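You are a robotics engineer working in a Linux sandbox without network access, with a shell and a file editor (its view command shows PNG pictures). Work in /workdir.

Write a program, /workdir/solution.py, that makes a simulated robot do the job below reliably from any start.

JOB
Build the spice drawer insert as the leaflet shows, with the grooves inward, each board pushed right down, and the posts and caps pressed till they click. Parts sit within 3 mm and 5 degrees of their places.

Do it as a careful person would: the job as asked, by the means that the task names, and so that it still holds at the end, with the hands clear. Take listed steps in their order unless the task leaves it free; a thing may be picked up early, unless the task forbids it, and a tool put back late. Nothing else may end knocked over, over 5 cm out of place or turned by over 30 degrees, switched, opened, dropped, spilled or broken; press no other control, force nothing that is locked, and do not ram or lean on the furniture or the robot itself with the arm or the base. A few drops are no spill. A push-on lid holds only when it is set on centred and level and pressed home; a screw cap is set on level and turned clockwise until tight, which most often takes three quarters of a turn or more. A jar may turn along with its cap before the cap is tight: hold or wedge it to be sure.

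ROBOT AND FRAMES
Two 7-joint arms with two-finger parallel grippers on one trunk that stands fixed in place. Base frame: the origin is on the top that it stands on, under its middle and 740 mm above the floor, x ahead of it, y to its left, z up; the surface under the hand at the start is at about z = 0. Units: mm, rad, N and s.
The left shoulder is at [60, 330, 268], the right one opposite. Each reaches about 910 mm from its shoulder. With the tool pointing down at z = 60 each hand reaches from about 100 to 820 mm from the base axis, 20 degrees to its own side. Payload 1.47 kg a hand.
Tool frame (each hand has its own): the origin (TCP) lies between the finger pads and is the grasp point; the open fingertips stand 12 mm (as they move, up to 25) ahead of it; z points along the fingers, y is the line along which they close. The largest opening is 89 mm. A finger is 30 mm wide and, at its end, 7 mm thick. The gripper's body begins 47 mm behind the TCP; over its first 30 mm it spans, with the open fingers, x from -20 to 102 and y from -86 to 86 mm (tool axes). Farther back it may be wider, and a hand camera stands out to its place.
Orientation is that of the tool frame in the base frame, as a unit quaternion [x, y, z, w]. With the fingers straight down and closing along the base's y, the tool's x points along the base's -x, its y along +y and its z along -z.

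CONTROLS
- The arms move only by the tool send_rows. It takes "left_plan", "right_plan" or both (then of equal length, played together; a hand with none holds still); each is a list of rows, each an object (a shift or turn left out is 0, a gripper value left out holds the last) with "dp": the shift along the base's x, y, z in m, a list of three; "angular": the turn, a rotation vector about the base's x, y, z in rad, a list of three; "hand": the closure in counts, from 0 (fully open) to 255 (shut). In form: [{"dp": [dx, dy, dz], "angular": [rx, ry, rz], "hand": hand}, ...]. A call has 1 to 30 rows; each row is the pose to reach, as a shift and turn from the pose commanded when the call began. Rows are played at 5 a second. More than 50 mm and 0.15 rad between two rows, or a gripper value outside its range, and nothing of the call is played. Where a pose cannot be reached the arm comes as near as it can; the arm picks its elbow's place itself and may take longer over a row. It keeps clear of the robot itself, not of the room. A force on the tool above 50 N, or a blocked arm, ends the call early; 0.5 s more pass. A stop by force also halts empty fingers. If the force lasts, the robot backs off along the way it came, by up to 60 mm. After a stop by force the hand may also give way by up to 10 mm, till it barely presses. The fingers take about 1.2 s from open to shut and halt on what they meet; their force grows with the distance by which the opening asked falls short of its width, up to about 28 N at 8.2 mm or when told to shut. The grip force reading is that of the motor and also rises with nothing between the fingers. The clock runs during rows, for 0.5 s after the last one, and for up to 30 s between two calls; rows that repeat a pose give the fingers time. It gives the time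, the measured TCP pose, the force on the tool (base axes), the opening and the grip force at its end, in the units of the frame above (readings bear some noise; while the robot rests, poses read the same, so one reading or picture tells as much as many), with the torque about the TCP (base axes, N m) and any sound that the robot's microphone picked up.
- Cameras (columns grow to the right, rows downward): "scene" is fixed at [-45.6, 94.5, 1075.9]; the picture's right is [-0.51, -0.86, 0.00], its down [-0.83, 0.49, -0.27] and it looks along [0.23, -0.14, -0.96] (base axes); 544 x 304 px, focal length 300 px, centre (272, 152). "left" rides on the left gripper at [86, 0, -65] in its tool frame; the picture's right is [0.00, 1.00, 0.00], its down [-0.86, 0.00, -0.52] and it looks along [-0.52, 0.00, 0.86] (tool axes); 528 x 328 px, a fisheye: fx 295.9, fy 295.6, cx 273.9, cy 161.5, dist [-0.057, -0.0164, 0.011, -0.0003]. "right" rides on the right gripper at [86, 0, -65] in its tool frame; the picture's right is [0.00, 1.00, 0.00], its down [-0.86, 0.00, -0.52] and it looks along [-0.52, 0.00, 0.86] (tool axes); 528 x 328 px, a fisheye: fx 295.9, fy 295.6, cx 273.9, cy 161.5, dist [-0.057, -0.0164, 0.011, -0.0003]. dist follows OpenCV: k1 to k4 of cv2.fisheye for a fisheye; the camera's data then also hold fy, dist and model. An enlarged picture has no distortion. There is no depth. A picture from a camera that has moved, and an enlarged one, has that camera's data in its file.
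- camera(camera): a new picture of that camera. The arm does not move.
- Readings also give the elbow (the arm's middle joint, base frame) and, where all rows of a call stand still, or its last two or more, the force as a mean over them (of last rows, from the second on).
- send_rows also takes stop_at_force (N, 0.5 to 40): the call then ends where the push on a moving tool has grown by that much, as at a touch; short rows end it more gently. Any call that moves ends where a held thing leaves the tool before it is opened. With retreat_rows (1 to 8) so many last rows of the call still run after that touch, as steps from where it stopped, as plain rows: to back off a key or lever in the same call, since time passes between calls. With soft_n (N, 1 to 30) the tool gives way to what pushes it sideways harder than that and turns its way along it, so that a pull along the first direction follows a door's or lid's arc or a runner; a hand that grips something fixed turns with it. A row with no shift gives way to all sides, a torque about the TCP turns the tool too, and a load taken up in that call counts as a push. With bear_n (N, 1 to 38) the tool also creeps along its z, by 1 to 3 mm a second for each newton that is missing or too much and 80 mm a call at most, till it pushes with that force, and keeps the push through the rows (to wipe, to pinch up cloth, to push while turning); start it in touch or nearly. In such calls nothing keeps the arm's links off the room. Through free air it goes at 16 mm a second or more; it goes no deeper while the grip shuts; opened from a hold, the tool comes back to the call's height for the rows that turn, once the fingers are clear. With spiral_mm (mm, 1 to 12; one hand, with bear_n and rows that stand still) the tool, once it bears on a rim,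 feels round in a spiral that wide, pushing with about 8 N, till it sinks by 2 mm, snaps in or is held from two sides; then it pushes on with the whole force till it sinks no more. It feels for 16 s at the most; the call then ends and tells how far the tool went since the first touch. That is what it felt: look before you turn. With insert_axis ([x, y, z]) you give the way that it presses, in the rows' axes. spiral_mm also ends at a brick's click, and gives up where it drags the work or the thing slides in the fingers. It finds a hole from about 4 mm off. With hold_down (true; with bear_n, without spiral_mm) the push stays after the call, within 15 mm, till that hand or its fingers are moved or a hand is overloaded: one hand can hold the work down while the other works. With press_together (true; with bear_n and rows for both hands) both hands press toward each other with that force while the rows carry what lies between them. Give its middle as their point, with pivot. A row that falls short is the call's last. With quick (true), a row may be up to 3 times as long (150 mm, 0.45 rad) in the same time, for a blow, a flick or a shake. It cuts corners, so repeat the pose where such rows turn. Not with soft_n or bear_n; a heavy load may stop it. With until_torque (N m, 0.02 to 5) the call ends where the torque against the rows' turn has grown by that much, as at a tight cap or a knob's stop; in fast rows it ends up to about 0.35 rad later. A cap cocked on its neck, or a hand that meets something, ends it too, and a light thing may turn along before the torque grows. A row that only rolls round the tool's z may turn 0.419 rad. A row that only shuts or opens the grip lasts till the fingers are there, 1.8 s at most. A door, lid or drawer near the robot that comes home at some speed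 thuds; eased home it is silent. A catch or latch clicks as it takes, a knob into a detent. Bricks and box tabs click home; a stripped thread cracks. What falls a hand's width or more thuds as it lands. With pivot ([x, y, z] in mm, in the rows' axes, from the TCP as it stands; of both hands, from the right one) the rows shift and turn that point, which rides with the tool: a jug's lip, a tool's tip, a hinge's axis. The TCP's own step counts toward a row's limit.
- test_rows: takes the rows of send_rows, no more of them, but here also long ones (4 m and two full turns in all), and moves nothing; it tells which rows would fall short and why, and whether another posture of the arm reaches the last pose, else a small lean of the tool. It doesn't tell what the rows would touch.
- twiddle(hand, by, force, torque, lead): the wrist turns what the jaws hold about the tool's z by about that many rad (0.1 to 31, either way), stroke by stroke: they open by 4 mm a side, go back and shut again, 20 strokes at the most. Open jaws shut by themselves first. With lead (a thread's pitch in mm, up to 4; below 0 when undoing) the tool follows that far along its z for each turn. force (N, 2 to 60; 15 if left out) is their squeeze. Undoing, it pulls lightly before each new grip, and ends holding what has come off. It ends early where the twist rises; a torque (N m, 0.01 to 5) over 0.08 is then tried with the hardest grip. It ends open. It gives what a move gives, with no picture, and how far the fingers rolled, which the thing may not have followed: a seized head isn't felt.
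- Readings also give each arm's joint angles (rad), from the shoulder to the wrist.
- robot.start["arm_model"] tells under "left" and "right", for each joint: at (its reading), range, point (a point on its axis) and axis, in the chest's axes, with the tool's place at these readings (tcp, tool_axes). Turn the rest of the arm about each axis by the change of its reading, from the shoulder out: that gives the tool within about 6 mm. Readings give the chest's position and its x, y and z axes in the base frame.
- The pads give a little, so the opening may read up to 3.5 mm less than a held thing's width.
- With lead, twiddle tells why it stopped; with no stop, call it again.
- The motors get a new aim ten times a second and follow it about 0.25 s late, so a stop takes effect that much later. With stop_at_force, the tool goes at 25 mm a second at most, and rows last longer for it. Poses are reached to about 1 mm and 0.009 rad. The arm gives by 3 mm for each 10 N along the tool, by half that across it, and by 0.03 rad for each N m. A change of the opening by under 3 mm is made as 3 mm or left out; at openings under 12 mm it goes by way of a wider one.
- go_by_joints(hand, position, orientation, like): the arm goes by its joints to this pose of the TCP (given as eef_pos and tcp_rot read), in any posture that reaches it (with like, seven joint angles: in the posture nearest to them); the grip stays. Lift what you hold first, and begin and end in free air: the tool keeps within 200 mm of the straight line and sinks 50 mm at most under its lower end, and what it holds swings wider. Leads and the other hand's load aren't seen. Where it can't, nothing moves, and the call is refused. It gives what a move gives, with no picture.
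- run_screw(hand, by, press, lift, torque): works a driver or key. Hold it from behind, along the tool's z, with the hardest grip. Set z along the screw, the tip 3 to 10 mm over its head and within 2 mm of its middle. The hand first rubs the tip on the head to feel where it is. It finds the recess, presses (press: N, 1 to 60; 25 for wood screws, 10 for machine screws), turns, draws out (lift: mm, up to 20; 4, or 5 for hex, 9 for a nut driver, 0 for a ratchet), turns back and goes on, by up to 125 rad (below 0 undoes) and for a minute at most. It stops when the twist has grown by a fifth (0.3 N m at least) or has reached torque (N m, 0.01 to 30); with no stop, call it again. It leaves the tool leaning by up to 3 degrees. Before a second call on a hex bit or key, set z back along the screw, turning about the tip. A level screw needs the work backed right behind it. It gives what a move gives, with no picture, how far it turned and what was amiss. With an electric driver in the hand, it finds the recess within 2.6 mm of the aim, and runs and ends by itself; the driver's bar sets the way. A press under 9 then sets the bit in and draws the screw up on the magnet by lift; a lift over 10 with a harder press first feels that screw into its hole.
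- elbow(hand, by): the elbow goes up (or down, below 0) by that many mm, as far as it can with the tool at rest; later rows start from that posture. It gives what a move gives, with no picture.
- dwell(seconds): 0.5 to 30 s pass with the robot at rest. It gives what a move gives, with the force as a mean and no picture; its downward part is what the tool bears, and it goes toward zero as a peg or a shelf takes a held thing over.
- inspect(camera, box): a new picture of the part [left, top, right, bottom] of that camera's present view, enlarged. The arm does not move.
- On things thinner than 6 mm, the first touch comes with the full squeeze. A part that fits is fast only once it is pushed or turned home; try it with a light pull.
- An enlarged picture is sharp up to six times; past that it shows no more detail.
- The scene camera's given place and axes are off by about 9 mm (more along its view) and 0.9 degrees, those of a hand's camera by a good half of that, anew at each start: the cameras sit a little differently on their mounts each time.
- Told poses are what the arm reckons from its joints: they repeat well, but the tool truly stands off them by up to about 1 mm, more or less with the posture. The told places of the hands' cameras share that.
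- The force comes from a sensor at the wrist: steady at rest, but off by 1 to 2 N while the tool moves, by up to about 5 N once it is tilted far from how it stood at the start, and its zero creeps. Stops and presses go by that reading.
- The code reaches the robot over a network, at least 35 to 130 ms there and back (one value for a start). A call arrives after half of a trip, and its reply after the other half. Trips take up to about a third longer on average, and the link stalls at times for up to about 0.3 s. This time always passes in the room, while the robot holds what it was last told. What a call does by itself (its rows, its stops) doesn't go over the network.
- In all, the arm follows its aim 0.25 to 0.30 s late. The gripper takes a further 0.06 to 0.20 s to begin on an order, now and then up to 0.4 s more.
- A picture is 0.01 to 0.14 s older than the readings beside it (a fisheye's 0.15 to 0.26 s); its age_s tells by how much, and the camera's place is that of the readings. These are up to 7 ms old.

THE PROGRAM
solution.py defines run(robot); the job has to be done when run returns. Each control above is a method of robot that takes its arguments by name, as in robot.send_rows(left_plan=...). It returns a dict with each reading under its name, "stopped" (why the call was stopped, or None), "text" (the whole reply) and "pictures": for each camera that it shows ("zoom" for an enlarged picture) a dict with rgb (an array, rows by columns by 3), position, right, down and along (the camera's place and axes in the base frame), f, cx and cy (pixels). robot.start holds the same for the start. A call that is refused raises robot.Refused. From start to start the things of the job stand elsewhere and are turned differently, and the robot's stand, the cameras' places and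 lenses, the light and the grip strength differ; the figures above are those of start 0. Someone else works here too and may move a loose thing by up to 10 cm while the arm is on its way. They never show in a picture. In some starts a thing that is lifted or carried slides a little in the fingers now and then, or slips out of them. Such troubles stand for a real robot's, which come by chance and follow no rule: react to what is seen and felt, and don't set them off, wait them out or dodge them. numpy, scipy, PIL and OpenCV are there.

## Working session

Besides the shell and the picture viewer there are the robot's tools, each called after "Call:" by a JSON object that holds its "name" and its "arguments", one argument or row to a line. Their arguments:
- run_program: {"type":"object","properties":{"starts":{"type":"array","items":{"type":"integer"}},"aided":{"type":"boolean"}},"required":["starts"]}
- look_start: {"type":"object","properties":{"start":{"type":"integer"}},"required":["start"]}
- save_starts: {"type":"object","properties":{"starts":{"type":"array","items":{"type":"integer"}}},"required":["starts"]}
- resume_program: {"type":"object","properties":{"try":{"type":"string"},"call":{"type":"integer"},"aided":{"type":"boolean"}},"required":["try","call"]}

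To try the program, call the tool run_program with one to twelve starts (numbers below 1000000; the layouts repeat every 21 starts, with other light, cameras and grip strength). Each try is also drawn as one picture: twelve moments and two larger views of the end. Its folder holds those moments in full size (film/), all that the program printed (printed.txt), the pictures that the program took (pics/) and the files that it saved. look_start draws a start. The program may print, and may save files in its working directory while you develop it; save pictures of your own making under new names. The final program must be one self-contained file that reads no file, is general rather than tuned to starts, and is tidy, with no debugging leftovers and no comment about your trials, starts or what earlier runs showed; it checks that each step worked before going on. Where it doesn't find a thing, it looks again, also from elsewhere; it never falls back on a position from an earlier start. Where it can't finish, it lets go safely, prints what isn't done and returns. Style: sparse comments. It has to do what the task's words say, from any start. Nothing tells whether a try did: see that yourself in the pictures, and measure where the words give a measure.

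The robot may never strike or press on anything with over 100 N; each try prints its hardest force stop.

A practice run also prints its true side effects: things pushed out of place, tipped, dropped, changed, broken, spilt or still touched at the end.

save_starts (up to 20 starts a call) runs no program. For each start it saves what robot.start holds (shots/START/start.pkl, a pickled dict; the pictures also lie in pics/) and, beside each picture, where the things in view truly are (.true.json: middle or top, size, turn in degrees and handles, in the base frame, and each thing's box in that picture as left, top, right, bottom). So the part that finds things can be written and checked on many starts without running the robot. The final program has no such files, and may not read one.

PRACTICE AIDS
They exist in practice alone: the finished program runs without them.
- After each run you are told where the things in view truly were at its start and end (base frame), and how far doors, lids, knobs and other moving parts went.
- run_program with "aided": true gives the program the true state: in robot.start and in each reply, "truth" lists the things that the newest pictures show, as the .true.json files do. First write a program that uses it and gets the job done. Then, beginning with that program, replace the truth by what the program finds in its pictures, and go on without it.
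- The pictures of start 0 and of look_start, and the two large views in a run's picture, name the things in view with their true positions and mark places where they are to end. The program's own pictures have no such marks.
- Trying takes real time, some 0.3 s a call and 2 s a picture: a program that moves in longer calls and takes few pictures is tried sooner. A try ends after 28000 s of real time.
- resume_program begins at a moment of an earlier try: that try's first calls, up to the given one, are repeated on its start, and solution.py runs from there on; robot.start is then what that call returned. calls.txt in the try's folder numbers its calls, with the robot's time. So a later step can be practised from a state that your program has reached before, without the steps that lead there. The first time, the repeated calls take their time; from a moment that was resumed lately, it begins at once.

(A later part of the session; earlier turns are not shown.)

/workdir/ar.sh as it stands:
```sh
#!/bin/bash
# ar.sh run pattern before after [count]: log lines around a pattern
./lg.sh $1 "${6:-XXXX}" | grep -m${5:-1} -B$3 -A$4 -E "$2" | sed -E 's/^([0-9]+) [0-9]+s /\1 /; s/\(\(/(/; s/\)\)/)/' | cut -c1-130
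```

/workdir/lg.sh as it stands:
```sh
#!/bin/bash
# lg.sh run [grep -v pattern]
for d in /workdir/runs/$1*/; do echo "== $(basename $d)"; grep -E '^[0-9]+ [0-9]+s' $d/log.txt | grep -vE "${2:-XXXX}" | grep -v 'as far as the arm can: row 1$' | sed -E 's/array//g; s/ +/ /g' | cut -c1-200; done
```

```bash
cd /workdir; sed -n 1,300p src/f_job.py
```

```text
# ---------------------------------------------------------------- the bench

OPEN, SAG = 89, 12
POSTURE = (0, -0.4, 0, 2.0, 0, 1.5, -1.57)
SURVEY = {'right': [((310, -180, 440), -90, 24), ((335, 75, 370), -90, 24), ((300, -445, 350), -90, 24),
                    ((440, -510, 400), -100, 8), ((140, -590, 400), -160, 24)],
          'left': [((150, 160, 420), 70, 24), ((440, 190, 420), 90, 24)]}
CALIBRATION = {'right': [((70, -90, 300), -60, 30), ((-60, -10, 290), -25, 0), ((0, 130, 300), -90, 0),
                         ((0, 80, 230), -100, 35), ((110, 0, 260), -175, 0), ((60, 20, 210), -100, 35)],
               'left': [((-40, 110, 300), 20, 20), ((0, 60, 240), 90, 35), ((-20, 130, 300), -90, 0),
                        ((90, 20, 280), 170, 10)]}


class Bench:
    """Knows where things are, and moves the hands among them."""

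    def __init__(self, robot):
        self.arms = self.left, self.right = Arm(robot, 'left'), Arm(robot, 'right')
        self.ground = ground_heights(self.arms)
        self.base, self.loose, self.fitted = None, [], []

    def boxes(self, base=None):
        base = self.base if base is None else base
        boxes = [b for thing in self.loose for b in posed(thing.pose, thing.kind.body)]
        return boxes + [b for thing in self.fitted for b in posed(base @ thing.pose, thing.kind.body)]

    def relief(self):
        return Relief(self.ground, self.boxes() + ([] if self.base is None else posed(self.base, BASE_BODY)))

    def go(self, arm, T, hand=None):
        """Takes a hand, with what it holds, over everything to the pose."""
        self.park(self.arms[arm is self.left])
        if not self.travel(arm, T, hand):
            self.home(arm)
            if not self.travel(arm, T, hand):
                raise Trouble('there is no clear way')

    def travel(self, arm, T, hand=None, relief=None):
        path = self.way(arm, T, max(arm.width, hand or 0), arm.load, relief or self.relief())
        if not path:
            return False
        arm.parked = False
        try:
            arm.follow(path, hand=hand)
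        except Short:
            return False
        arm.lift_elbow()
        return True

    def way(self, arm, T, opening, load, relief, lead=(), then=()):
        """A clear path to the pose that the arm can follow, between a lead and a sequel if they are given, or None."""
        A = lead[-1] if lead else arm.aim
        load = skin(posed(load.pose, load.kind.body), 6) if load else np.zeros((0, 3))
        wide = [at_height(arm.outward(Q, 340), max(Q[2, 3], 200)) for Q in (A, T)]
        for via, delay in (([], 0), (wide, 0), ([], 0.3), (wide, 0.4)):
            poses = [Q for a, b in zip([A] + via, via + [T]) for Q in arm.swing(a, b, delay)]
            path = relief.over(poses, [np.r_[arm.points(Q, opening), apply(moved(Q, dz=-SAG), load)] for Q in poses])
            if path:
                verdict = arm.reaches([*lead, *thinned(path, 30 - len(lead) - len(then)), *then], opening)
                if verdict is not None:
                    return path if verdict else None
        return None

    def approach(self, arm, T, opening, load, relief, lead=()):
        """A few poses that lead over to the pose, down to it and up again, or None if the arm has no leeway there."""
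        inward = (arm.shoulder - T[:3, 3]) * (1, 1, 0)
        then = [moved(T, *(4 * inward / norm(inward) - (0, 0, 2))), moved(T, dz=60)]
        path = self.way(arm, then[-1], opening, load, relief, lead, then)
        return path and thinned(path, 10) + then

    def home(self, arm):
        """Takes the arm to its usual posture, high above the table."""
        T = frame((330, 330 * arm.side, 360), wrist(90 * arm.side))
        if not self.travel(arm, T):
            arm.rise(360 - arm.aim[2, 3])
        arm.parked = False
        arm.jump(T, POSTURE)

    def park(self, arm):
        if not arm.parked:
            T = frame((290, 510 * arm.side, 330), wrist(130 * arm.side))
            if not self.travel(arm, T) or arm.wound():
                self.home(arm)
                self.travel(arm, T)
            arm.parked = True

    def wake(self):
        for arm in self.arms:
            x, y, _ = arm.pose[:3, 3]
            arm.follow([frame((min(x, 380), y, 370), arm.pose[:3, :3])], 45, hand=OPEN)
        for arm in self.arms:
            arm.jump(frame((330, 330 * arm.side, 350), wrist(90 * arm.side)), POSTURE)

    def visit(self, arm, T, relief):
        """Takes the hand to the pose if it can be there."""
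        hand = None if arm.load else OPEN
        return arm.strain(T) + relief.crowding(arm.points(T, OPEN)) < np.inf and self.travel(arm, T, hand, relief)

    def tour(self, arm, poses):
        """Pictures from those of the poses that the arm can take."""
        views, relief = [], self.relief()
        self.park(self.arms[arm is self.left])
        if arm.wound():
            self.home(arm)
        for T in poses:
            if self.visit(arm, T, relief):
                views.append(arm.look())
            else:
                log('skipped view', T[:3, 3], relief.crowding(arm.points(T, OPEN)))
        return views

    def survey(self, turn=0):
        return [view for arm in (self.left, self.right) for view in self.tour(
            arm, [eye_pose(eye, yaw + turn, lean) for eye, yaw, lean in SURVEY[arm.name]])]

    def get_to_know(self, turn):
        """Finds the base, learns how the cameras sit, maps the table and finds the parts."""
        views = self.survey(turn)
        self.base = next((T for T in map(spot_base, views[2:] + views[:2]) if T is not None), None)
        if self.base is None:
            raise Lost('the base was not found')
        self.ground = ground_heights(self.arms, views, self.base)
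        self.note(views, ())
        for arm in (self.left, self.right):
            poses = [eye_pose(self.base[:3, 3] + offset, yaw, lean) for offset, yaw, lean in CALIBRATION[arm.name]]
            more = self.tour(arm, poses)
            base, share = fit(more, BASE_EDGES, self.base, (0, 1, 2, 5), (14, 11, 8, 5, 3, 2, 1.2, 1.2), camera=arm.camera)
            log('cal', arm.name, len(more), base[:3, 3], round(yaw_of(base), 2), round(share, 2), arm.camera.mount)
            if share < 0.85 or len(more) < 3:
                arm.camera.mount = np.zeros(6)
                raise Lost('the base did not show clearly')
            self.base = base
        self.ground = ground_heights(self.arms, views, self.base)
        self.note(views, (LYING, STANDING, CAP))
        log('loose', sorted(collections.Counter(t.kind.name + t.kind.__class__.__name__[0] for t in self.loose).items()))

    def take_stock(self, turn):
        """Looks over the table again for the base and, if the hands are empty, for the loose parts."""
        views = self.survey(turn)
        self.find_base(views)
        if not any(arm.load for arm in self.arms):
            self.note(views, (LYING, STANDING, CAP))
        log('loose', sorted(collections.Counter(t.kind.name + t.kind.__class__.__name__[0] for t in self.loose).items()))

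    def find_base(self, views):
        views = [view for view in views if view.camera is self.right.camera]
        guesses, found = [self.base] + [T for T in map(spot_base, views) if T is not None], []
        for T in guesses:
            T = at_height(T, self.base[2, 3]) @ flat(0, 0, 180 * (abs(wrap(yaw_of(T) - yaw_of(self.base))) > 90))
            for reaches in ((12, 8, 5), (5, 3, 2, 1.2)):
                T, share = fit(views, BASE_EDGES, T, LEVEL, reaches, self.boxes(T))
            found.append((share, T))
            if share > 0.85:
                break
        share, T = max(found, key=lambda f: f[0])
        log('base', gap(self.base, T)[0], round(yaw_of(T) - yaw_of(self.base), 1), [round(f[0], 2) for f in found])
        if share < 0.6:
            raise Lost('the base was not found')
        self.base = T

    def floor(self, kind, T):
        """The height of what a post or cap rests on there."""
        if within(self.base, T[:3, 3], 150, 110):
            return self.base[2, 3]
        return 1.0 if kind is STANDING and self.ground_at(T, 16) > 0 else 0.0

    def ground_at(self, T, reach):
        (x, y), n = np.round((T[:2, 3] - ROOM[::2]) / 2).astype(int), reach // 2
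        return self.ground[y - n:y + n + 1, x - n:x + n + 1].max()

    def note(self, views, kinds):
        """Lists the loose parts anew."""
        found = []
        for view in views:
            x, y, _ = view.eye
            area = max(x - 260, TABLE[0]), min(x + 260, TABLE[1]), max(y - 240, TABLE[2]), min(y + 240, TABLE[3])
            if kinds and view.eye[2] < 390:
                found += [(2.0, thing) for thing in spot_boards(view, area, self.base)]
            for kind in kinds:
                found += [(score - norm(T[:2, 3] - (x, y)) / 1000, Thing(kind, at_height(T, self.floor(kind, T))))
                          for score, T in kind.spot(view, area)]
        self.loose = []
        for _, thing in sorted(found, key=lambda f: -f[0]):
            x, y = thing.pose[:2, 3]
            taken = [other.pose for other in self.loose] + [self.base @ other.pose for other in self.fitted]
            if self.ground_at(thing.pose, 8) <= 20 and all(norm(T[:2, 3] - (x, y)) > 22 for T in taken):
                self.loose.append(thing)

    def track(self, arm, view):
        """Measures the base anew; tells whether it shows where it was."""
        blockers = self.boxes() + (posed(view.tool @ arm.load.pose, arm.load.kind.body) if arm.load else [])
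        base, share = fit([view], BASE_EDGES, self.base, LEVEL, (6, 3, 1.5, 1), blockers)
        log('track', gap(self.base, base)[0], round(yaw_of(base) - yaw_of(self.base), 2), round(share, 2))
        if share > 0.45:
            self.base = base
        return share > 0.45

    def examine(self, arm, kind, T):
        """The pose of a part that is expected about there, or None."""
        view = arm.look()
        if kind in BOARDS:
            return kind.measure(view, T)
        zoom = arm.zoom(view, kind.corners(T, 8))
        if zoom is None:
            return None
        turns = tuple(yaw_of(T) + np.arange(-12, 13, 4)) if kind is not CAP else (yaw_of(T),)
        starts = [Q for _, Q in kind.spot(zoom, around(T, 65), T[2, 3], 1, 1.0, turns) if norm(gap(T, Q)[0]) < 12]
        seen = next((Q for Q in (kind.measure(zoom, Q) for Q in starts + [T]) if Q is not None), None)
        log('examine', kind.name, len(starts), None if seen is None else (gap(T, seen)[0], round(wrap(yaw_of(seen) - yaw_of(T)), 1)), data=(kind.__class__.__name__, T, seen))
        return seen


# ---------------------------------------------------------------- the job

STEPS = ([(STANDING, flat(x, y, 0, -11)) for x, y in SOCKETS]
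         + [(LONG_SIDE, flat(0, y, 180 * (y > 0), 55)) for y in (95, -95)]
         + [(SHORT_SIDE, flat(x, 0, 90 * np.sign(x), 55)) for x in (135, -135)]
         + [(LONG_DIVIDER, flat(0, y, 0, 50)) for y in (31.7, -31.7)]
         + [(SHORT_DIVIDER, flat(x, 0, 90, 50)) for x in (0, 67.5, -67.5)]
         + [(CAP, flat(x, y, 0, 56)) for x, y in SOCKETS])

TURNS = (None, 0, 0, 20, -20, 10, -10, 0)

Choice = collections.namedtuple('Choice', 'cost tool part tag')


class Job(Bench):
    """Takes the parts to their seats, one by one."""

    def __init__(self, robot):
        super().__init__(robot)
        self.tried, self.ready, self.settled = collections.Counter(), False, np.eye(4)

    def busy(self):
        return next((arm for arm in self.arms if arm.load), None)

    def ranked(self, arm, relief, items, grip, opening):
        """The items, (cost, pose of the part, tag), at which the hand fits, the cheapest first."""
        choices = [Choice(cost + arm.strain(T @ grip), T @ grip, T, tag) for cost, T, tag in items]
        choices = [c._replace(cost=c.cost + relief.crowding(arm.points(c.tool, opening))) for c in choices if c.cost < np.inf]
        return sorted((c for c in choices if c.cost < np.inf), key=lambda c: c.cost)

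    def plan(self, things, targets):
        """The arm, the thing and the grasp with which it is best taken to one of the targets, or None."""
        relief, kind, options, leads = self.relief(), things[0].kind, [], {}
        sources = [(thing.doubt, thing.pose @ turn, thing) for thing in things for turn in kind.turns]
        for arm, grasp in itertools.product(self.arms, kind.grasps):
            picks = self.ranked(arm, relief, sources, grasp.pose, grasp.opening)
            cost = grasp.cost + kind.hands[arm.name] + 3 * self.tried[arm, grasp.pose.tobytes()]
            options.append((cost, arm, grasp, picks, picks and self.ranked(arm, relief, targets, grasp.pose, grasp.width + 9)))
        for _ in range(80):
            options = [option for option in options if option[3] and option[4]]
            if not options:
                break
            _c, arm, grasp, picks, places = min(options, key=lambda o: o[0] + o[3][0].cost + o[4][0].cost)
            self.park(self.arms[arm is self.left])
            if arm.wound():
                self.home(arm)
            key = picks[0].tool.tobytes() + arm.aim.tobytes()
            if key not in leads:
                leads[key] = self.approach(arm, picks[0].tool, grasp.opening, None, relief)
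            if not leads[key]:
                del picks[0]
            elif not self.approach(arm, places[0].tool, grasp.width + 9, Thing(kind, inv(grasp.pose)), relief, leads[key]):
                del places[0]
            else:
                thing = picks[0].tag
                thing.pose = picks[0].part
                log('plan', arm.name, kind.name, _, np.round([_c, picks[0].cost, places[0].cost], 1), np.round(picks[0].tool[:2, 3]), np.round(wrist_angles(picks[0].tool)), np.round(wrist_angles(places[0].tool)))
                return arm, thing, grasp
        return None

    def pick(self, kind, targets):
        """Lifts a part of the kind so that it can be brought to one of the targets; gives the arm."""
        if self.busy():
            return self.busy()
        things = [thing for thing in self.loose if thing.kind is kind]
        for _ in range(8):
            choice = self.plan(things, targets) if things else None
            if choice is None:
                raise Lost(f'no {kind.name} can be taken')
            arm, thing, grasp = choice
            T = thing.pose @ grasp.pose
            yaw, lean = wrist_angles(T)
            if kind is not LYING or lean > 0 or not self.visit(arm, view_pose(thing.pose[:3, 3], 190, yaw, 10), self.relief()):
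                self.go(arm, moved(T, dz=105 if kind in BOARDS else 70), OPEN)
            expected, seen = thing.pose, self.examine(arm, kind, thing.pose)
            if seen is None:
                raise Lost(f'a {kind.name} is not where it was')
            thing.pose = seen
            T = seen @ grasp.pose
            if near(seen, expected, 8, 12):
                self.tried[arm, grasp.pose.tobytes()] += 1
                if self.approach(arm, T, grasp.opening, None, self.relief()):
                    break
        else:
            raise Lost(f'a {kind.name} does not show clearly')
        arm.open_to(grasp.opening)
        if not near(arm.aim, T, 120, 15):
            self.go(arm, moved(T, dz=70))
```

```bash
cd /workdir; sed -n 300,600p src/f_job.py; cat exp/devwrap.py; cat sub.py
```

```text
            self.go(arm, moved(T, dz=70))
        arm.follow([moved(T, dz=42)])
        arm.follow([T], 5, stop_at_force=6)
        if not near(arm.pose, T, 3, 2):
            raise Lost(f'the fingers met something on the way to a {kind.name}')
        off = inv(arm.pose) @ T
        arm.shut()
        log('grip', kind.name, arm.width, off[:3, 3], arm.force)
        if not -4.5 < arm.width - grasp.width < 1.5:
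            raise Lost(f'the fingers did not close on a {kind.name}')
        self.loose.remove(thing)
        arm.load = Thing(kind, frame(off[:3, 3] * (1, 0, 1)) @ inv(grasp.pose))
        self.tried[arm, grasp.pose.tobytes()] -= 1
        arm.follow([moved(arm.aim, dz=30)], 8)
        return arm

    def hover(self, arm, targets, grip, opening, height, hand=None):
        """Takes the hand to a height above the target that suits best, and gives that choice."""
        relief = self.relief()
        self.park(self.arms[arm is self.left])
        for _ in range(2):
            for choice in self.ranked(arm, relief, targets, grip, opening)[:16]:
                if self.approach(arm, choice.tool, opening, arm.load, relief):
                    self.go(arm, moved(choice.tool, dz=height), hand)
                    return choice
            self.home(arm)
        raise Trouble(f'the {arm.name} hand cannot get to its place')

    def bring(self, arm, targets, height):
        return self.hover(arm, targets, inv(arm.load.pose), arm.width + 9, height).tag

    def seats(self, kind, seat):
        return [(0, self.base @ seat @ turn, seat @ turn) for turn in kind.turns]

    def spots(self, kind, near_to, count):
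        """Free places for a part, on the cork or else on the table, each in twelve turns."""
        relief, body = self.relief(), skin([(B, half + (18, 18, 0)) for B, half in kind.body], 8) + (0, 0, 2)
        cork = [self.base @ flat(x, y) for y in (0, 45, -45) for x in (0, 50, -50, 85, -85)]
        table = sorted((flat(x, y) for x in range(180, 520, 55) for y in range(-650, 330, 55)), key=lambda T: norm(gap(T, near_to)[0]))
        poses = (T @ flat(0, 0, yaw) @ kind.rest for T in cork + table for yaw in range(0, 360, 30))
        return list(itertools.islice((T for T in poses if relief.depth(apply(T, body), 2) < 0), count))

    def align(self, arm, seat, height):
        """Brings the load to a height above its seat, going by what the camera shows; gives the tool's final goal."""
        for _ in range(3):
            view, load = arm.look(), arm.load
            if not self.track(arm, view):
                raise Lost('the base is not where it was')
            if load.kind in BOARDS:
                T, share = fit([view], load.kind.held, view.tool @ load.pose, LEVEL, (3, 1.5, 0.8, 0.5))
                log('in hand', *gap(load.pose, inv(view.tool) @ T) * np.array([[1], [1000]]), round(share, 2), data=(load.kind.name, load.pose))
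                if share > 0.6:
                    load.pose = inv(view.tool) @ T
            load.doubt = 1
            goal = self.base @ seat @ inv(load.pose)
            d, w = gap(arm.pose, moved(goal, dz=height))
            log('align', d, 1000 * w)
            if np.abs(d).max() > 3:
                arm.follow([at_height(goal, arm.aim[2, 3])], 15)
                if arm.follow([moved(goal, dz=height)], 5, stop_at_force=3):
                    raise Trouble(f'a {load.kind.name} met something above its seat')
                continue
            step = np.r_[d, w] * (np.abs(np.r_[d, w]) > (0.75, 0.75, 3, 0.007, 0.007, 0.0055))
            if not step.any():
                break
            arm.send([nudged(arm.aim, step)])
        return moved(arm.aim, dz=goal[2, 3] - arm.pose[2, 3])

    def lower(self, arm, goal, force):
        """Goes down toward the goal until something resists; gives the height that is left."""
        arm.follow([moved(goal, dz=-2)], 5, stop_at_force=force)
        log('lower', round(arm.pose[2, 3] - goal[2, 3], 1), arm.force, arm.torque, arm.clicked)
        return arm.pose[2, 3] - goal[2, 3]

    def sink(self, arm, goal):
        """Lowers a post or a cap to its catch, rubbing it round in growing circles while it rests on the rim."""
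        kind = arm.load.kind
        for radius, start in itertools.product((1.2, 2.2, 3.4, 4.6), (0, 180)):
            height = self.lower(arm, goal, 5)
            if height < kind.rim - 3.5 or arm.clicked:
                return
            if height > kind.rim + 3:
                break
            goal = at_height(arm.aim, goal[2, 3]) if radius + start == 1.2 else goal
            middle = at_height(goal, arm.pose[2, 3] - 3)
            arm.send([middle] + [moved(middle, *(rot('z', start + a) @ (radius, 0, 0))) for a in range(0, 361, 30)] + [middle])
            log('rub', radius, round(middle[2, 3] + 3 - arm.pose[2, 3], 1), arm.force)
        raise Trouble(f'a {kind.name} did not go in')

    def enter(self, arm, goal):
        """Eases a board past the rim of its grooves; where an end rests on that, it is rubbed across and drawn off."""
        force, torque, along = arm.force, arm.torque, 0
        lengthwise, crosswise = (goal @ arm.load.pose)[:3, :2].T
        for across in (0, 1.3, -1.3, 2.6, -2.6):
            T = moved(goal, *(along * lengthwise + across * crosswise))
            arm.follow([moved(T, dz=51)], 1.5)
            tilt = (arm.torque - torque) @ crosswise
            log('enter', along, across, round(arm.pose[2, 3] - goal[2, 3], 1), round((arm.force - force)[2], 1), round(tilt, 2))
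            if arm.force[2] - force[2] < 1.0 and abs(tilt) < 0.08:
                return T
            along = np.clip(along + 0.7 * np.sign(tilt), -2, 2)
        raise Trouble('a board did not enter its grooves')

    def press(self, arm, force, lowest):
        """Presses down in steps, up to the force or a click."""
        for _ in range(16):
            if arm.clicked or arm.force[2] > force - 2 or arm.pose[2, 3] < lowest:
                break
            arm.send([moved(arm.aim, dz=-float(np.clip((force - arm.force[2]) / 4, 1.2, 2.2)))])
            log('press', round(arm.pose[2, 3], 1), arm.force, arm.clicked)

    def release(self, arm):
        arm.load = None
        if arm.force[2] > 8:
            arm.send([moved(arm.aim, dz=(arm.force[2] - 4) / 5)])
        arm.open_to(min(arm.width + 9.5, OPEN))
        arm.rise(70)

    def put_down(self, arm, targets=None):
        """Sets the load down on one of the targets, or as it is on a free place close by."""
        kind = arm.load.kind
        targets = targets or [(k / 12, T, Thing(kind, T)) for k, T in enumerate(self.spots(kind, arm.pose, 72))]
        choice = self.hover(arm, targets, inv(arm.load.pose), arm.width + 9, 45)
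        height = self.lower(arm, moved(choice.tool, dz=-4), 2.5)
        if height > 44:
            raise Trouble(f'a {kind.name} met something on its way down')
        self.loose.append(choice.tag)
        self.release(arm)

    def stand_post(self):
        """Lifts a lying post and stands it on the base's cork, or lays it there if the hand cannot turn it up."""
        targets = [(k / 50, T @ LYING.upright, Thing(STANDING, T)) for k, T in enumerate(self.spots(STANDING, self.base, 36))]
        targets += [(20, T, Thing(LYING, T)) for T in self.spots(LYING, self.base, 12)]
        self.put_down(self.pick(LYING, targets), targets)

    def level(self, arm, seat):
        """Rests a board on two posts, which levels it in the fingers and tells how far it has slid down in them."""
        kind = arm.load.kind
        side = np.abs(seat[:2, 1]) * (SOCKETS[0] - 7.85)
        rests = [flat(*(s * side), yaw_of(seat) + yaw, 56 + kind.height) for s in (1, -1) for yaw in (0, 180)]
        rest = self.bring(arm, [(norm(gap(seat, T)[0]) / 100, self.base @ T, T) for T in rests], 35)
        goal = self.align(arm, rest, 26)
        self.lower(arm, moved(goal, dz=-6), 7)
        self.press(arm, 11, goal[2, 3] - 8)
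        if arm.force[2] < 5:
            raise Trouble('a board did not come to rest on the posts')
        T = arm.pose @ arm.load.pose
        log('levelled', round(T[2, 3] - (self.base @ rest)[2, 3], 1))
        arm.load.pose = inv(arm.pose) @ flat(T[0, 3], T[1, 3], yaw_of(T), (self.base @ rest)[2, 3])
        arm.rise(20)

    def fit_board(self, kind, seat):
        arm = self.pick(kind, self.seats(kind, seat))
        if arm.load.doubt:
            self.level(arm, seat)
        seat = self.bring(arm, self.seats(kind, seat), 90)
        goal = self.enter(arm, self.align(arm, seat, 60))
        arm.clicked = False
        if self.lower(arm, goal, 8) < 6:
            self.press(arm, 14, goal[2, 3] - 4)
        if not -3.5 < arm.pose[2, 3] - goal[2, 3] < 2.2:
            raise Trouble(f'a {kind.name} did not go right down')
        self.fitted.append(Thing(kind, seat))
        self.release(arm)

    def fit_small(self, kind, seat):
        """Presses a post into its socket, or a cap onto its post."""
        arm = self.busy()
        if arm and arm.load.doubt:
            self.put_down(arm)
        for _ in range(4):
            if kind is STANDING and not any(thing and thing.kind is kind for thing in self.loose + [arm.load for arm in self.arms]):
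                self.stand_post()
        arm = self.pick(kind, self.seats(kind, seat))
        seat = self.bring(arm, self.seats(kind, seat), kind.rim + 45)
        goal = self.align(arm, seat, kind.rim + 4)
        arm.clicked = False
        self.sink(arm, goal)
        self.press(arm, 40, goal[2, 3] - kind.give)
        self.fitted.append(Thing(kind, seat, doubt=not arm.clicked))
        self.release(arm)

    def press_home(self, thing):
        """Looks at a post or a cap that has not clicked, and presses it with the shut fingertips."""
        arm, T = self.right, self.base @ thing.pose
        top = thing.kind.corners(T, 0)[:, 2].max()
        tips = [(abs(lean) / 4, frame((T[0, 3], T[1, 3], top), wrist(yaw, lean)), None)
                for yaw in range(0, 360, 15) for lean in (0, 10, -10, 20, -20)]
        goal = moved(self.hover(arm, tips, frame((0, 0, -TIP - 8)), 0, 55, OPEN).tool, dz=-8)
        seen = self.examine(arm, thing.kind, T)
        if seen is None or not near(T, seen, 5, 10):
            self.fitted.remove(thing)
            raise Lost(f'a {thing.kind.name} is not on its seat')
        arm.shut()
        arm.clicked = False
        goal = at_height(frame(T[:3, 3] - TIP * goal[:3, 2], goal[:3, :3]), goal[2, 3])
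        self.lower(arm, goal, 5)
        self.press(arm, 47, goal[2, 3] - 5)
        thing.doubt = not arm.clicked and arm.force[2] < 42
        arm.rise(60)
        if thing.doubt:
            raise Trouble(f'a {thing.kind.name} did not click')

    def make_room(self):
        """Slides the base a little where a corner lies too close to the arm's column."""
        arm, relief = self.right, Relief(self.ground, [b for thing in self.loose for b in posed(thing.pose, thing.kind.body)])
        rim = skin([box((-150, -110, 6), (150, 110, 6))], 5)
        rim = rim[~within(np.eye(4), rim, 149, 109)]

        def worth(T):
            room = norm(apply(T, np.c_[SOCKETS, np.zeros(4)])[:, :2] - arm.shoulder[:2]).min()
            return min(room, 150) - 0.1 * norm(gap(self.base, T)[0]) - 0.3 * abs(wrap(yaw_of(T) - yaw_of(self.base)))

        poses = [moved(self.base @ flat(0, 0, yaw), dx, dy) for yaw in range(-18, 19, 3)
                 for dx in range(-36, 37, 4) for dy in range(-36, 37, 4) if np.hypot(dx, dy) <= 36]
        for T in sorted(poses, key=worth, reverse=True):
            if worth(T) < worth(self.base) + 10:
                return
            if relief.depth(apply(T, rim), 6) < 0 and relief.depth(apply(T, rim * (1, 1, 2)), 12) < 0 and all(
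                    relief.depth(apply(blend(self.base, T, t), rim), 2) < 0 for t in (0.5, 0.75)):
                break
        log('slide', round(worth(self.base)), round(worth(T)), gap(self.base, T))
        hands = [frame(self.base[:3, 3] + (0, 0, tip_reach(OPEN)), wrist(yaw)) for yaw in range(-180, 180, 30)]
        relief = self.relief()
        hand = min(hands, key=lambda H: sum(arm.strain(Q) + relief.crowding(arm.points(moved(Q, dz=3), OPEN)) for Q in (H, T @ inv(self.base) @ H)))
        self.go(arm, moved(hand, dz=12), OPEN)
        self.lower(arm, moved(hand, dz=-3), 3)
        arm.send([arm.aim] * 3, bear_n=20)
        arm.follow([T @ inv(self.base) @ arm.aim], 4, 0.03, bear_n=20)
        self.base = self.settled = T
        arm.follow([moved(arm.aim, dz=30)], 8)
        self.find_base(self.tour(arm, [view_pose(T[:3, 3], 330, -100, 24)]))
        log('slid', gap(T, self.base), round(worth(self.base)))

    def withdraw(self):
        """Lifts the hands out of whatever they were doing."""
        for arm in self.arms:
            if not arm.parked:
                if not arm.load:
                    arm.open_to(min(arm.width + 10, OPEN))
                arm.rise(np.clip(170 - arm.aim[2, 3], 5, 90))

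    def persist(self, action):
        """Does the action, and after a setback looks round as need be and does it again."""
        lost = False
        for turn in TURNS:
            try:
                if turn is not None:
                    self.withdraw()
                    if lost:
                        self.take_stock(turn)
                return action(turn or 0)
            except Trouble as why:
                print('setback:', why)
                log('SETBACK', why)
                trouble, lost = why, isinstance(why, Lost) and self.ready
        raise trouble

    def step(self):
        if self.fitted and self.fitted[-1].doubt:
            self.press_home(self.fitted[-1])
        elif len(self.fitted) < len(STEPS):
            if len(self.fitted) < 8 and not self.busy() and not near(self.base, self.settled, 15, 5):
                self.settled = self.base
                self.make_room()
            kind, seat = STEPS[len(self.fitted)]
            (self.fit_board if kind in BOARDS else self.fit_small)(kind, seat)

    def build(self):
        if not self.ready:
            self.wake()
            self.persist(self.get_to_know)
        self.ready = True
        for _ in range(3 * len(STEPS)):
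            self.tried.clear()
            self.persist(lambda _: self.step())

    def finish(self):
        """Sets down what is still held, takes the hands away and says what is left to do."""
        for action in (self.withdraw, lambda: self.busy() and self.put_down(self.busy()),
                       lambda: self.park(self.left), lambda: self.park(self.right)):
            with contextlib.suppress(Trouble):
                action()
        left = collections.Counter(kind.name for kind, _ in STEPS[sum(not thing.doubt for thing in self.fitted):])
        print('not fitted: ' + ', '.join(f'{n} x {name}' for name, n in left.items()) if left else 'the insert is built')


def run(robot):
    job = Job(robot)
    try:
        job.build()
    except Trouble as why:
        print('gave up:', why)
        log('TROUBLE', why)
    job.finish()


# ---- dev wrapper
import pickle as _pk, time as _tm
np.set_printoptions(precision=2, suppress=True, linewidth=220, legacy='1.25')
class _Rec:
    def __init__(s, robot):
        s._r=robot; s.start=robot.start; s.Refused=robot.Refused; s._f=open('calls.pkl','wb'); s._n=0; s._t=0
        s._log=open('log.txt','w'); s._d=open('data.pkl','wb'); s._truth=None
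        _pk.dump(('start',{},s._pack(robot.start)),s._f)
    def _pack(s,r):
        r=dict(r); r['pictures']={k:dict(p,rgb=cv2.imencode('.png',p['rgb'])[1]) for k,p in (r.get('pictures') or {}).items()}
        return r
    def __getattr__(s,name):
        fn=getattr(s._r,name)
        def call(**kw):
            s._n+=1
            try: r=fn(**kw)
            except s.Refused as e:
                _pk.dump((name,kw,str(e)),s._f); s._f.flush(); log('refused',name,e); raise
            s._t=r.get('t',s._t); s._truth=r.get('truth') or s._truth
            if r.get('stopped') and 'as much as was asked' not in r['stopped']: log('STOP',r['stopped'])
            for l in r['text'].split('\n'):
                if name!='test_rows' and ('heard' in l or 'leant' in l or 'out of reach' in l): log('   ',l)
            _pk.dump((name,kw,s._pack(r)),s._f); s._f.flush()
            return r
        return call
def log(*a,data=None):
    print(REC._n,'%.0fs'%REC._t,*a,file=REC._log,flush=True)
    if data is not None: _pk.dump((REC._n,a[0],data,{k:(c.mount.copy(),c.table) for k,c in _CAMS.items()}),REC._d); REC._d.flush()
_CAMS={}
_init=Arm.__init__
def _arm_init(self,robot,name): _init(self,robot,name); _CAMS[name]=self.camera
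Arm.__init__=_arm_init
_run=run
def run(robot):
    global REC
    REC=_Rec(robot); t=_tm.time(); c=_tm.process_time()
    try: _run(REC)
    finally: log('real %.0f s, cpu %.0f s'%(_tm.time()-t,_tm.process_time()-c))
import base64 as _b64, zlib as _zl
_KINDS=[STANDING,LYING,CAP,*BOARDS]
def _things(l): return [(_KINDS.index(t.kind),t.pose) for t in l]
def _state(job):
    return dict(n=REC._n,settled=job.settled,base=job.base,ground=job.ground,loose=_things(job.loose),fitted=_things(job.fitted),
        arms=[dict(camera=dict(a.camera.__dict__),**{k:getattr(a,k) for k in ('offset','looks','aim','parked','pose','shoulder')}) for a in job.arms])
_step=Job.step
def _ck(self,*a):
    if not any(x.load for x in self.arms) and len(self.fitted)<len(STEPS):
        open('ck_%d.txt'%REC._n,'wb').write(_b64.b64encode(_zl.compress(_pk.dumps(_state(self)))))
    if len(self.fitted)<len(STEPS): log('STEP',len(self.fitted),STEPS[len(self.fitted)][0].name)
    return _step(self,*a)
Job.step=_ck
if 'RESUME' in globals():
    def _prep(self):
        s=_pk.loads(_zl.decompress(_b64.b64decode(RESUME))); REC._n=s['n']
        self.base,self.ground=s['base'],s['ground']; self.settled=s.get('settled',s['base'])
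        self.loose=[Thing(_KINDS[k],T) for k,T in s['loose']]; self.fitted=[Thing(_KINDS[k],T) for k,T in s['fitted']]
        for a,d in zip(self.arms,s['arms']): a.camera.__dict__.update(d.pop('camera')); a.__dict__.update(d)
        _pk.dump(('skip',s['n'],None),REC._f)
    _build=Job.build
    def _b(self): _prep(self); self.ready=True; _build(self)
    Job.build=_b
    _init2=Arm.__init__
    def _arm_init2(self,robot,name):
        robot.start.setdefault('arm_model',{k:{'point':[[0,0,0]]} for k in ('left','right')}); robot.start.setdefault('chest position',[0,0,0])
        _init2(self,robot,name)
    Arm.__init__=_arm_init2
_look=Arm.look
def _look2(arm):
    v=_look(arm); tr=REC._truth
    if arm.load and tr:
        T=v.tool@arm.load.pose; k=arm.load.kind; c=apply(T@k.body[0][0],(0,0,0))
        t=min(tr,key=lambda t:norm(np.array(t['centre'])-c)); d=np.array(t['centre'])-c
        if norm(d)<40: log('held',k.name,np.round(d@v.tool[:3,:3]).astype(int),'yaw',round(wrap(t['yaw']-yaw_of(T),90)),'tilt',t['tilt'])
    return v
Arm.look=_look2
def sub(f,a,b,n=1):
    f='/workdir/src/'+f; s=open(f).read(); assert s.count(a)==n,(f,a,s.count(a)); open(f,'w').write(s.replace(a,b))
def block(f,a,b,new):
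    f='/workdir/src/'+f; s=open(f).read(); assert s.count(a)==1,(f,a,s.count(a)); i=s.index(a); j=s.index(b,i) if b else len(s); open(f,'w').write(s[:i]+new+s[j:])
A,B,C,D,E,F='a_core.py b_see.py c_parts.py d_arm.py e_room.py f_job.py'.split()
```

```bash
cd /workdir; ./ar.sh 029_start3 SETBACK 40 30 1 'track|held' | tail -60; echo; ./lg.sh 029_start3 | grep -E 'SETBACK|STEP' | cut -c1-90 | tail -32
```

```text
486 align [-0.39 -0.1 0.07] [-2.01 3.17 -4.52]
487 enter 0 0 51.2 -0.4 -0.05
488 lower 0.3 [1.4 0. 0.2] [ 0.1 0.18 -0.05] False
489 press 68.4 [-0.4 2.2 6.7] False
490 press 68.4 [-3. 2.5 11.8] False
491 press 68.4 [-4.8 2.4 14.1] False
494 STEP 8 long divider
496 plan right long divider 0 [0. 0.6 0.5] [310. 89.] [180. -0.] [-83. -0.]
505 grip long divider 5.3 [ 0.22 -0.34 0.27] [1.3 0.2 0.3]
511 in hand [-0.59 0.68 -0. ] [-0. -0. 3.3] 0.64
511 align [ -0.3 0.57 -30.75] [10.72 -2.27 2.34]
515 in hand [ 0.38 0. -0. ] [ 0. 0. -0.32] 0.64
515 align [ 0.18 0.01 -0.28] [3.45 3.62 1.03]
516 enter 0 0 51.4 -0.1 -0.05
517 lower 0.8 [ 0. -0.7 6.2] [-0.02 0.18 0.01] False
518 press 64.0 [-0.9 -5.2 13.8] False
521 STEP 9 long divider
523 plan right long divider 0 [0. 0.7 0.2] [310. 124.] [180. -0.] [-84. -0.]
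532 grip long divider 4.8 [ 0.8 0.4 -0.04] [ 1. -0.3 0.4]
538 in hand [-0.61 0.7 -0. ] [-0. -0. 2.92] 0.75
538 align [ -0.91 0.13 -29.87] [ 0.85 -6.77 5.92]
542 in hand [-0.02 0.16 -0. ] [-0. 0. -2.81] 0.84
542 align [ 0. -0.09 -0.53] [ 6.67 -0.6 -5.79]
545 in hand [ 0.01 0.05 -0. ] [-0. 0. -0.73] 0.84
545 align [ 0.01 -0.37 -0.41] [ 6.48 -0.66 1.86]
546 enter 0 0 51.5 -0.3 0.12
547 enter 0.7 1.3 51.1 -0.3 0.17
548 enter 1.4 -1.3 51.4 0.0 0.02
549 lower 39.8 [ 1.8 0.5 -2.6] [-0.17 0.03 0.06] False
549 SETBACK a long divider did not go right down
550 STEP 9 long divider
555 in hand [ 0.38 -0.01 -0. ] [ 0. -0. 0.6] 0.95
555 align [-0.3 -0.35 -9.5 ] [ 0.65 -1.84 -4.04]
559 in hand [ 0.03 0.02 -0. ] [-0. -0. 0.46] 0.95
559 align [ 0.32 0.69 -0.68] [ 0.46 -1.95 -3.36]
560 lower 7.3 [ 0.9 -0.6 0.9] [0.14 0.15 0.03] False
561 press 119.8 [-0.3 -0.3 4.6] False
562 press 119.8 [-1.8 -1.8 7.5] False
563 press 119.8 [-2.9 -1.2 11.3] False
563 levelled 0.6
569 in hand [-0.48 -0.38 0. ] [-0. 0. 4.83] 0.75
569 align [ 0.9 0.43 -30.4 ] [-1.51 4.67 10.48]
573 in hand [-0.09 0.26 -0. ] [ 0. -0. -5.21] 0.84
573 align [ 0.17 0.29 -0.28] [-1.7 4.83 -3.27]
574 enter 0 0 51.1 0.3 -0.04
575 lower 0.2 [-1.6 -1.5 6.5] [0.03 0.15 0. ] False
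576 press 63.8 [-3.2 -2.8 12.1] False
579 STEP 10 short divider
581 plan right short divider 0 [2. 0.5 0.5] [ 275. -486.] [-180. -0.] [-173. -0.]
590 grip short divider 5.3 [-0.19 -0.38 0.28] [1.1 1.1 0.1]
596 in hand [-0.02 0.94 -0. ] [-0. -0. 0.31] 0.92
596 align [ 2. 0.6 -29.48] [-0.84 3.02 -0.2 ]
600 in hand [-0.02 -0.04 -0. ] [ 0. -0. 0.33] 0.73
600 align [-1.56 -0.03 0.05] [-0.93 3.31 0.44]
603 in hand [-0.02 0.09 -0. ] [-0. 0. -0.78] 0.76
603 align [0.53 0.31 0.19] [-1.13 2.62 -0.32]
604 enter 0 0 51.0 0.1 0.03
605 lower 0.1 [ 0.7 -0.9 0.6] [ 0.1 0.05 -0.01] False
606 press 63.7 [-1.2 -1.1 5.2] False
607 press 63.7 [-3.7 -3.5 13.1] False

214 266s STEP 2 post
298 374s STEP 3 post
375 471s STEP 4 long side
403 503s STEP 5 long side
433 537s STEP 6 short side
465 573s STEP 7 short side
494 604s STEP 8 long divider
521 635s STEP 9 long divider
549 664s SETBACK a long divider did not go right down
550 666s STEP 9 long divider
579 692s STEP 10 short divider
610 726s STEP 11 short divider
638 758s STEP 12 short divider
666 788s STEP 13 cap
700 827s STEP 14 cap
740 870s STEP 15 cap
783 912s STEP 16 cap
789 914s SETBACK a cap is not on its seat
823 953s STEP 15 cap
843 992s SETBACK a cap met something above its seat
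844 994s STEP 15 cap
870 1020s SETBACK a cap met something above its seat
871 1023s STEP 15 cap
897 1049s SETBACK a cap met something above its seat
898 1050s STEP 15 cap
924 1076s SETBACK a cap met something above its seat
925 1078s STEP 15 cap
951 1104s SETBACK a cap met something above its seat
952 1106s STEP 15 cap
978 1132s SETBACK a cap met something above its seat
979 1133s STEP 15 cap
1005 1160s SETBACK a cap met something above its seat
```

```bash
cd /workdir; ./lg.sh 029_start3 | awk '$1>=740 && $1<=792' | cut -c1-140; grep -E '^[0-9]+ [0-9]+s' runs/029_start1/log.txt | grep -B32 -m1 'not on its seat' | cut -c1-140 | sed -E 's/array//g; s/ +/ /g'
```

```text
740 870s STEP 15 cap
742 870s plan right cap 0 [0. 0.5 0. ] [ 379. -578.] [180. -0.] [-173. -0.]
747 874s examine cap 1 (([-0.65, -1.65, 0. ]), 0.0)
752 881s grip cap 26.9 [-0. -0.21 -0.19] [ 1.2 -0.3 0.3]
758 886s held cap [ 0 -1 0] yaw -34 tilt 0
758 886s track [0.61 0.14 0. ] 0.13 0.85
758 886s align [ 0.9 0.59 -41.15] [ 3.76 -1.06 6.59]
762 890s held cap [ 1 -1 0] yaw -35 tilt 0
762 890s track [-0.24 0.41 0. ] -0.21 0.81
762 890s align [-1.38 -0.56 0.36] [ 3.65 -1.05 -5.85]
765 892s held cap [1 0 0] yaw -34 tilt 0
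765 892s track [-0.1 -0.33 0. ] -0.08 0.83
765 892s align [-0.19 -0.87 0.27] [ 3.61 -0.88 1. ]
767 894s lower 7.4 [1.6 0.2 0.6] [0.05 0.29 0.01] False
768 898s rub 1.2 3.0 [0.3 1.9 1.6]
769 899s lower 2.5 [1.1 0.2 1.8] [0.04 0.23 0. ] False
770 900s press 96.2 [-2.2 1.6 6.3] False
771 901s press 96.1 [-3.5 0. 10.9] False
772 901s press 95.8 [-7.3 1.4 16. ] False
773 902s press 95.6 [-8.3 -0.3 20.4] False
774 903s press 94.1 [-7.7 1.5 21.4] False
775 904s press 91.8 [-7.1 1.3 21.6] False
776 904s press 91.5 [-6.1 1.6 22.3] False
777 905s press 91.4 [-10.6 0.3 32.6] False
778 906s press 91.3 [-11.8 -0.1 34.9] False
779 907s press 91.2 [-13.3 -0.5 37.6] False
780 908s press 91.2 [-14.1 -0.9 39.9] False
783 912s STEP 16 cap
789 914s examine cap 1 None
789 914s SETBACK a cap is not on its seat
752 989s examine cap 1 (([ 0.12, -0.54, 0. ]), 0.0)
754 995s lower 1.0 [0.6 0.4 0.8] [-0.08 0.09 0.01] False
755 996s press 107.9 [0.6 0. 4.3] False
756 996s press 107.8 [-2.4 -3.2 10.9] False
757 997s press 107.7 [-4.4 -5.2 19. ] False
758 998s press 107.6 [-5.4 -6.8 23.2] False
759 999s heard: snap
759 999s press 106.6 [-6.9 -8.7 26.9] True
760 1001s STEP 14 cap
762 1001s plan right cap 0 [0. 0.5 0.5] [ 530. -610.] [180. -0.] [174. -0.]
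767 1008s examine cap 1 (([ 0.87, -0.32, 0. ]), 0.0)
772 1015s grip cap 26.9 [ 0.32 -0.54 -0.09] [0.6 0.4 0.5]
778 1022s held cap [2 0 1] yaw -35 tilt 0
778 1022s track [0.39 0.49 0. ] 0.08 0.89
778 1022s align [ 0.4 0.32 -40.52] [3.22 2.43 2.14]
782 1026s held cap [2 0 0] yaw -35 tilt 0
782 1026s track [-0.37 -0.31 0. ] -0.02 0.91
782 1026s align [-0.11 -0.05 -0.23] [3.39 2.31 1.85]
783 1028s lower 7.1 [0.5 0.2 0. ] [-0.04 0.07 0.01] False
784 1031s rub 1.2 2.8 [-0.1 0.8 0.2]
785 1032s lower 3.3 [-0.3 0.6 0.8] [-0.05 0.08 0. ] False
786 1033s press 96.3 [-2.4 0.6 5.6] False
787 1034s press 96.2 [-5.8 0.5 11.4] False
788 1035s press 96.1 [-8.4 0.2 16.5] False
789 1036s press 95.8 [-9.6 1.8 21. ] False
790 1037s press 93.9 [-7.6 -0.7 21.5] False
791 1038s press 91.9 [-6.2 2.4 20.5] False
792 1039s press 91.4 [-8.8 2.3 25.8] False
793 1040s press 91.3 [-9.8 -0.4 29.5] False
794 1040s press 91.2 [-14.1 -1.5 38.2] False
797 1045s STEP 15 cap
803 1048s examine cap 1 None
803 1048s SETBACK a cap is not on its seat
```

```bash
cd /workdir; cat tmp/show.py; python tmp/show.py 029_start3 788 789
```

```text
exec(open('/workdir/exp/data.py').read())
# show.py run n n n ... : pictures at or before these calls
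cs=calls(glob.glob('runs/'+sys.argv[1])[0]); ims=[]
for n in map(int,sys.argv[2:]):
    while cs[n][0] not in ('camera','inspect'): n-=1
    p=list(cs[n][2]['pictures'].values())[0]; im=cv2.imdecode(p['rgb'],1)[...,::-1].copy()
    im=cv2.resize(im,(round(im.shape[1]*328/im.shape[0]),328)); cv2.putText(im,str(n),(5,15),0,0.5,(0,255,255),1); ims.append(im)
rows=[[]]
for im in ims:
    if sum(i.shape[1] for i in rows[-1])+im.shape[1]>1600: rows.append([])
    rows[-1].append(im)
W=max(sum(i.shape[1] for i in r) for r in rows)
cv2.imwrite('tmp/s.png',np.vstack([np.hstack(r+[np.zeros((328,W-sum(i.shape[1] for i in r),3),np.uint8)]) for r in rows]))
```

View /workdir/tmp/s.png

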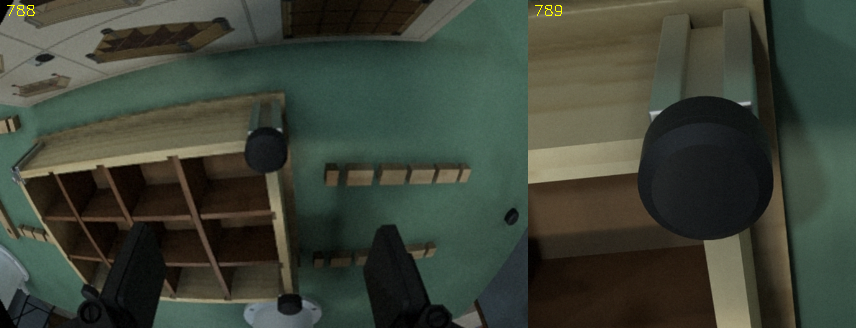

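```bash
cd /workdir; ./ar.sh 029_start5 'base is not where' 22 14 1 ; ./lg.sh 029_start5 | grep -E 'track' | awk '{printf "%s ", $NF}'; echo; ./ar.sh 029_start7 'no clear way' 14 12 1 'track|held'; ./ar.sh 029_start10 'no clear way' 14 12 1 'track|held'
```

```text
973 press 63.7 [-6.2 -0.2 14.9] False
976 STEP 13 cap
978 plan right cap 0 [0. 0.5 0. ] [ 64. -638.] [90. -0.] [-98. -0.]
983 examine cap 1 ([-0.68, 0.37, 0. ]), 0.0)
988 grip cap 26.7 [-0.04 0.25 -0.07] [ 0.2 -0.8 -0.2]
995 held cap [0 1 0] yaw -6 tilt 0
995 track [-0.37 -0.05 0. ] -0.07 0.97
995 align [ -0.03 0.11 -41.27] [ 4.2 -3.83 -2.44]
999 held cap [0 1 0] yaw -6 tilt 0
999 track [0.14 0.12 0. ] 0.03 0.98
999 align [ 0.03 0.25 -0.06] [-2.61 -1.96 -1.76]
1000 lower 2.2 [ 0.1 -0.4 0.8] [ 0.09 -0.01 -0.01] False
1001 press 96.0 [-0.5 -1.2 5.2] False
1002 press 96.1 [-0.3 -2.7 9.8] False
1003 press 96.0 [-3.9 -5.2 16.7] False
1004 heard: snap
1004 press 94.7 [-4.8 -6.9 20. ] True
1007 STEP 14 cap
1009 plan right cap 0 [2.5 0.5 0. ] [ 445. -534.] [180. -30.] [-158. -30.]
1014 examine cap 1 ([2.03, 0.16, 0. ]), 0.0)
1019 grip cap 26.7 [0.21 0.01 0.11] [-0.2 -0.9 -0.3]
1025 track [0. 0. 0.] 0.0 0.0
1025 SETBACK the base is not where it was
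1058 base [0.05 0.26 0. ] 0.2 [0.78]
1058 loose [('capC', 2)]
1058 STEP 14 cap
1063 track [0. 0. 0.] 0.0 0.0
1063 SETBACK the base is not where it was
1096 base [-0.2 0.18 0. ] -0.0 [0.78]
1096 loose [('capC', 2)]
1096 STEP 14 cap
1101 track [0. 0. 0.] 0.0 0.0
1101 SETBACK the base is not where it was
1104 skipped view [150. 212.47 325.92] 0
1130 base [-0.28 -0.21 0. ] -0.1 [0.79]
1130 loose [('capC', 2)]
1130 STEP 14 cap
0.97 0.98 0.98 1.0 0.99 1.0 1.0 0.98 1.0 0.96 1.0 0.96 0.78 0.88 0.78 0.85 0.88 0.84 0.71 1.0 0.87 1.0 0.94 0.99 0.99 0.99 0.97 0.96 0.86 0.8 0.98 0.99 0.95 0.9 0.94 0.77 0.9 0.76 0.97 0.98 0.0 0.0 0.0 0.0 0.0 0.0 0.0 0.0 
508 lower 12.1 [ 1.1 0.5 -0.4] [-0.04 0.07 -0.06] False
509 rub 1.2 -0.2 [-1. -0.2 5.5]
510 lower 12.2 [-0.1 0.2 0.3] [-0.07 0.13 -0.07] False
511 rub 1.2 3.3 [-1.1 1.5 -0.1]
512 lower 2.5 [0.6 0.8 0. ] [-0.05 0.1 -0.07] False
513 press 63.3 [-0.6 -0.4 4.3] False
514 press 63.2 [-2.1 -1.8 9. ] False
515 press 63.1 [-4.2 -3.6 14.2] False
516 press 63.0 [-5. -3.5 18.1] False
517 press 62.7 [-6.2 -4.9 23.4] False
518 heard: snap
518 press 61.4 [-7.8 -6. 23.9] True
521 STEP 3 post
526 plan right post 9 [ 8.5 3.6 20. ] [ 5. 150.] [180. -30.] [-134. -30.]
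531 SETBACK there is no clear way
533 STEP 3 post
538 plan right post 9 [ 8.5 3.6 20. ] [ 5. 150.] [180. -30.] [-134. -30.]
543 SETBACK there is no clear way
545 STEP 3 post
550 plan right post 9 [ 8.5 3.6 20. ] [ 5. 150.] [180. -30.] [-134. -30.]
555 SETBACK there is no clear way
557 STEP 3 post
562 plan right post 9 [ 8.5 3.6 20. ] [ 5. 150.] [180. -30.] [-134. -30.]
567 SETBACK there is no clear way
569 STEP 3 post
574 plan right post 9 [ 8.5 3.6 20. ] [ 5. 150.] [180. -30.] [-134. -30.]
579 SETBACK there is no clear way
198 STEP 2 post
202 plan left post 0 [0.5 3. 0.1] [335. 244.] [-170. -30.] [87. 60.]
207 examine post 1 ([-0.54, 1.93, 0. ]), 4.5)
214 grip post 22.0 [-0.42 0.44 -0.33] [-0.2 -0.1 0.6]
220 lower 5.5 [0.1 0. 1.3] [ 0.11 -0.01 0.02] False
227 plan right post 0 [0. 0.5 0. ] [ 311. -163.] [177. -0.] [177. -0.]
232 examine post 1 ([-0.37, -0.61, -0.48]), -0.1)
237 grip post 22.0 [ 0.42 -0.29 -0.83] [0.2 0.2 0.5]
243 align [ 0.61 -0.21 -40.79] [-3.26 -2.29 6.42]
247 align [ 0.12 -0.23 0.69] [-3.16 -1.37 -2.92]
248 heard: snap
248 lower -0.1 [ 0.9 -0.1 -2.1] [-0.08 -0.02 0.01] True
250 STEP 3 post
254 plan left post 0 [2.5 6.2 1.2] [572. 139.] [10. 45.] [-123. -45.]
265 SETBACK there is no clear way
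267 STEP 3 post
269 plan left post 0 [2.5 6.2 1.2] [572. 139.] [10. 45.] [-123. -45.]
280 SETBACK there is no clear way
282 STEP 3 post
284 plan left post 0 [2.5 6.2 1.2] [572. 139.] [10. 45.] [-123. -45.]
295 SETBACK there is no clear way
297 STEP 3 post
299 plan left post 0 [2.5 6.2 1.2] [572. 139.] [10. 45.] [-123. -45.]
310 SETBACK there is no clear way
312 STEP 3 post
314 plan left post 0 [2.5 6.2 1.2] [572. 139.] [10. 45.] [-123. -45.]
325 SETBACK there is no clear way
```

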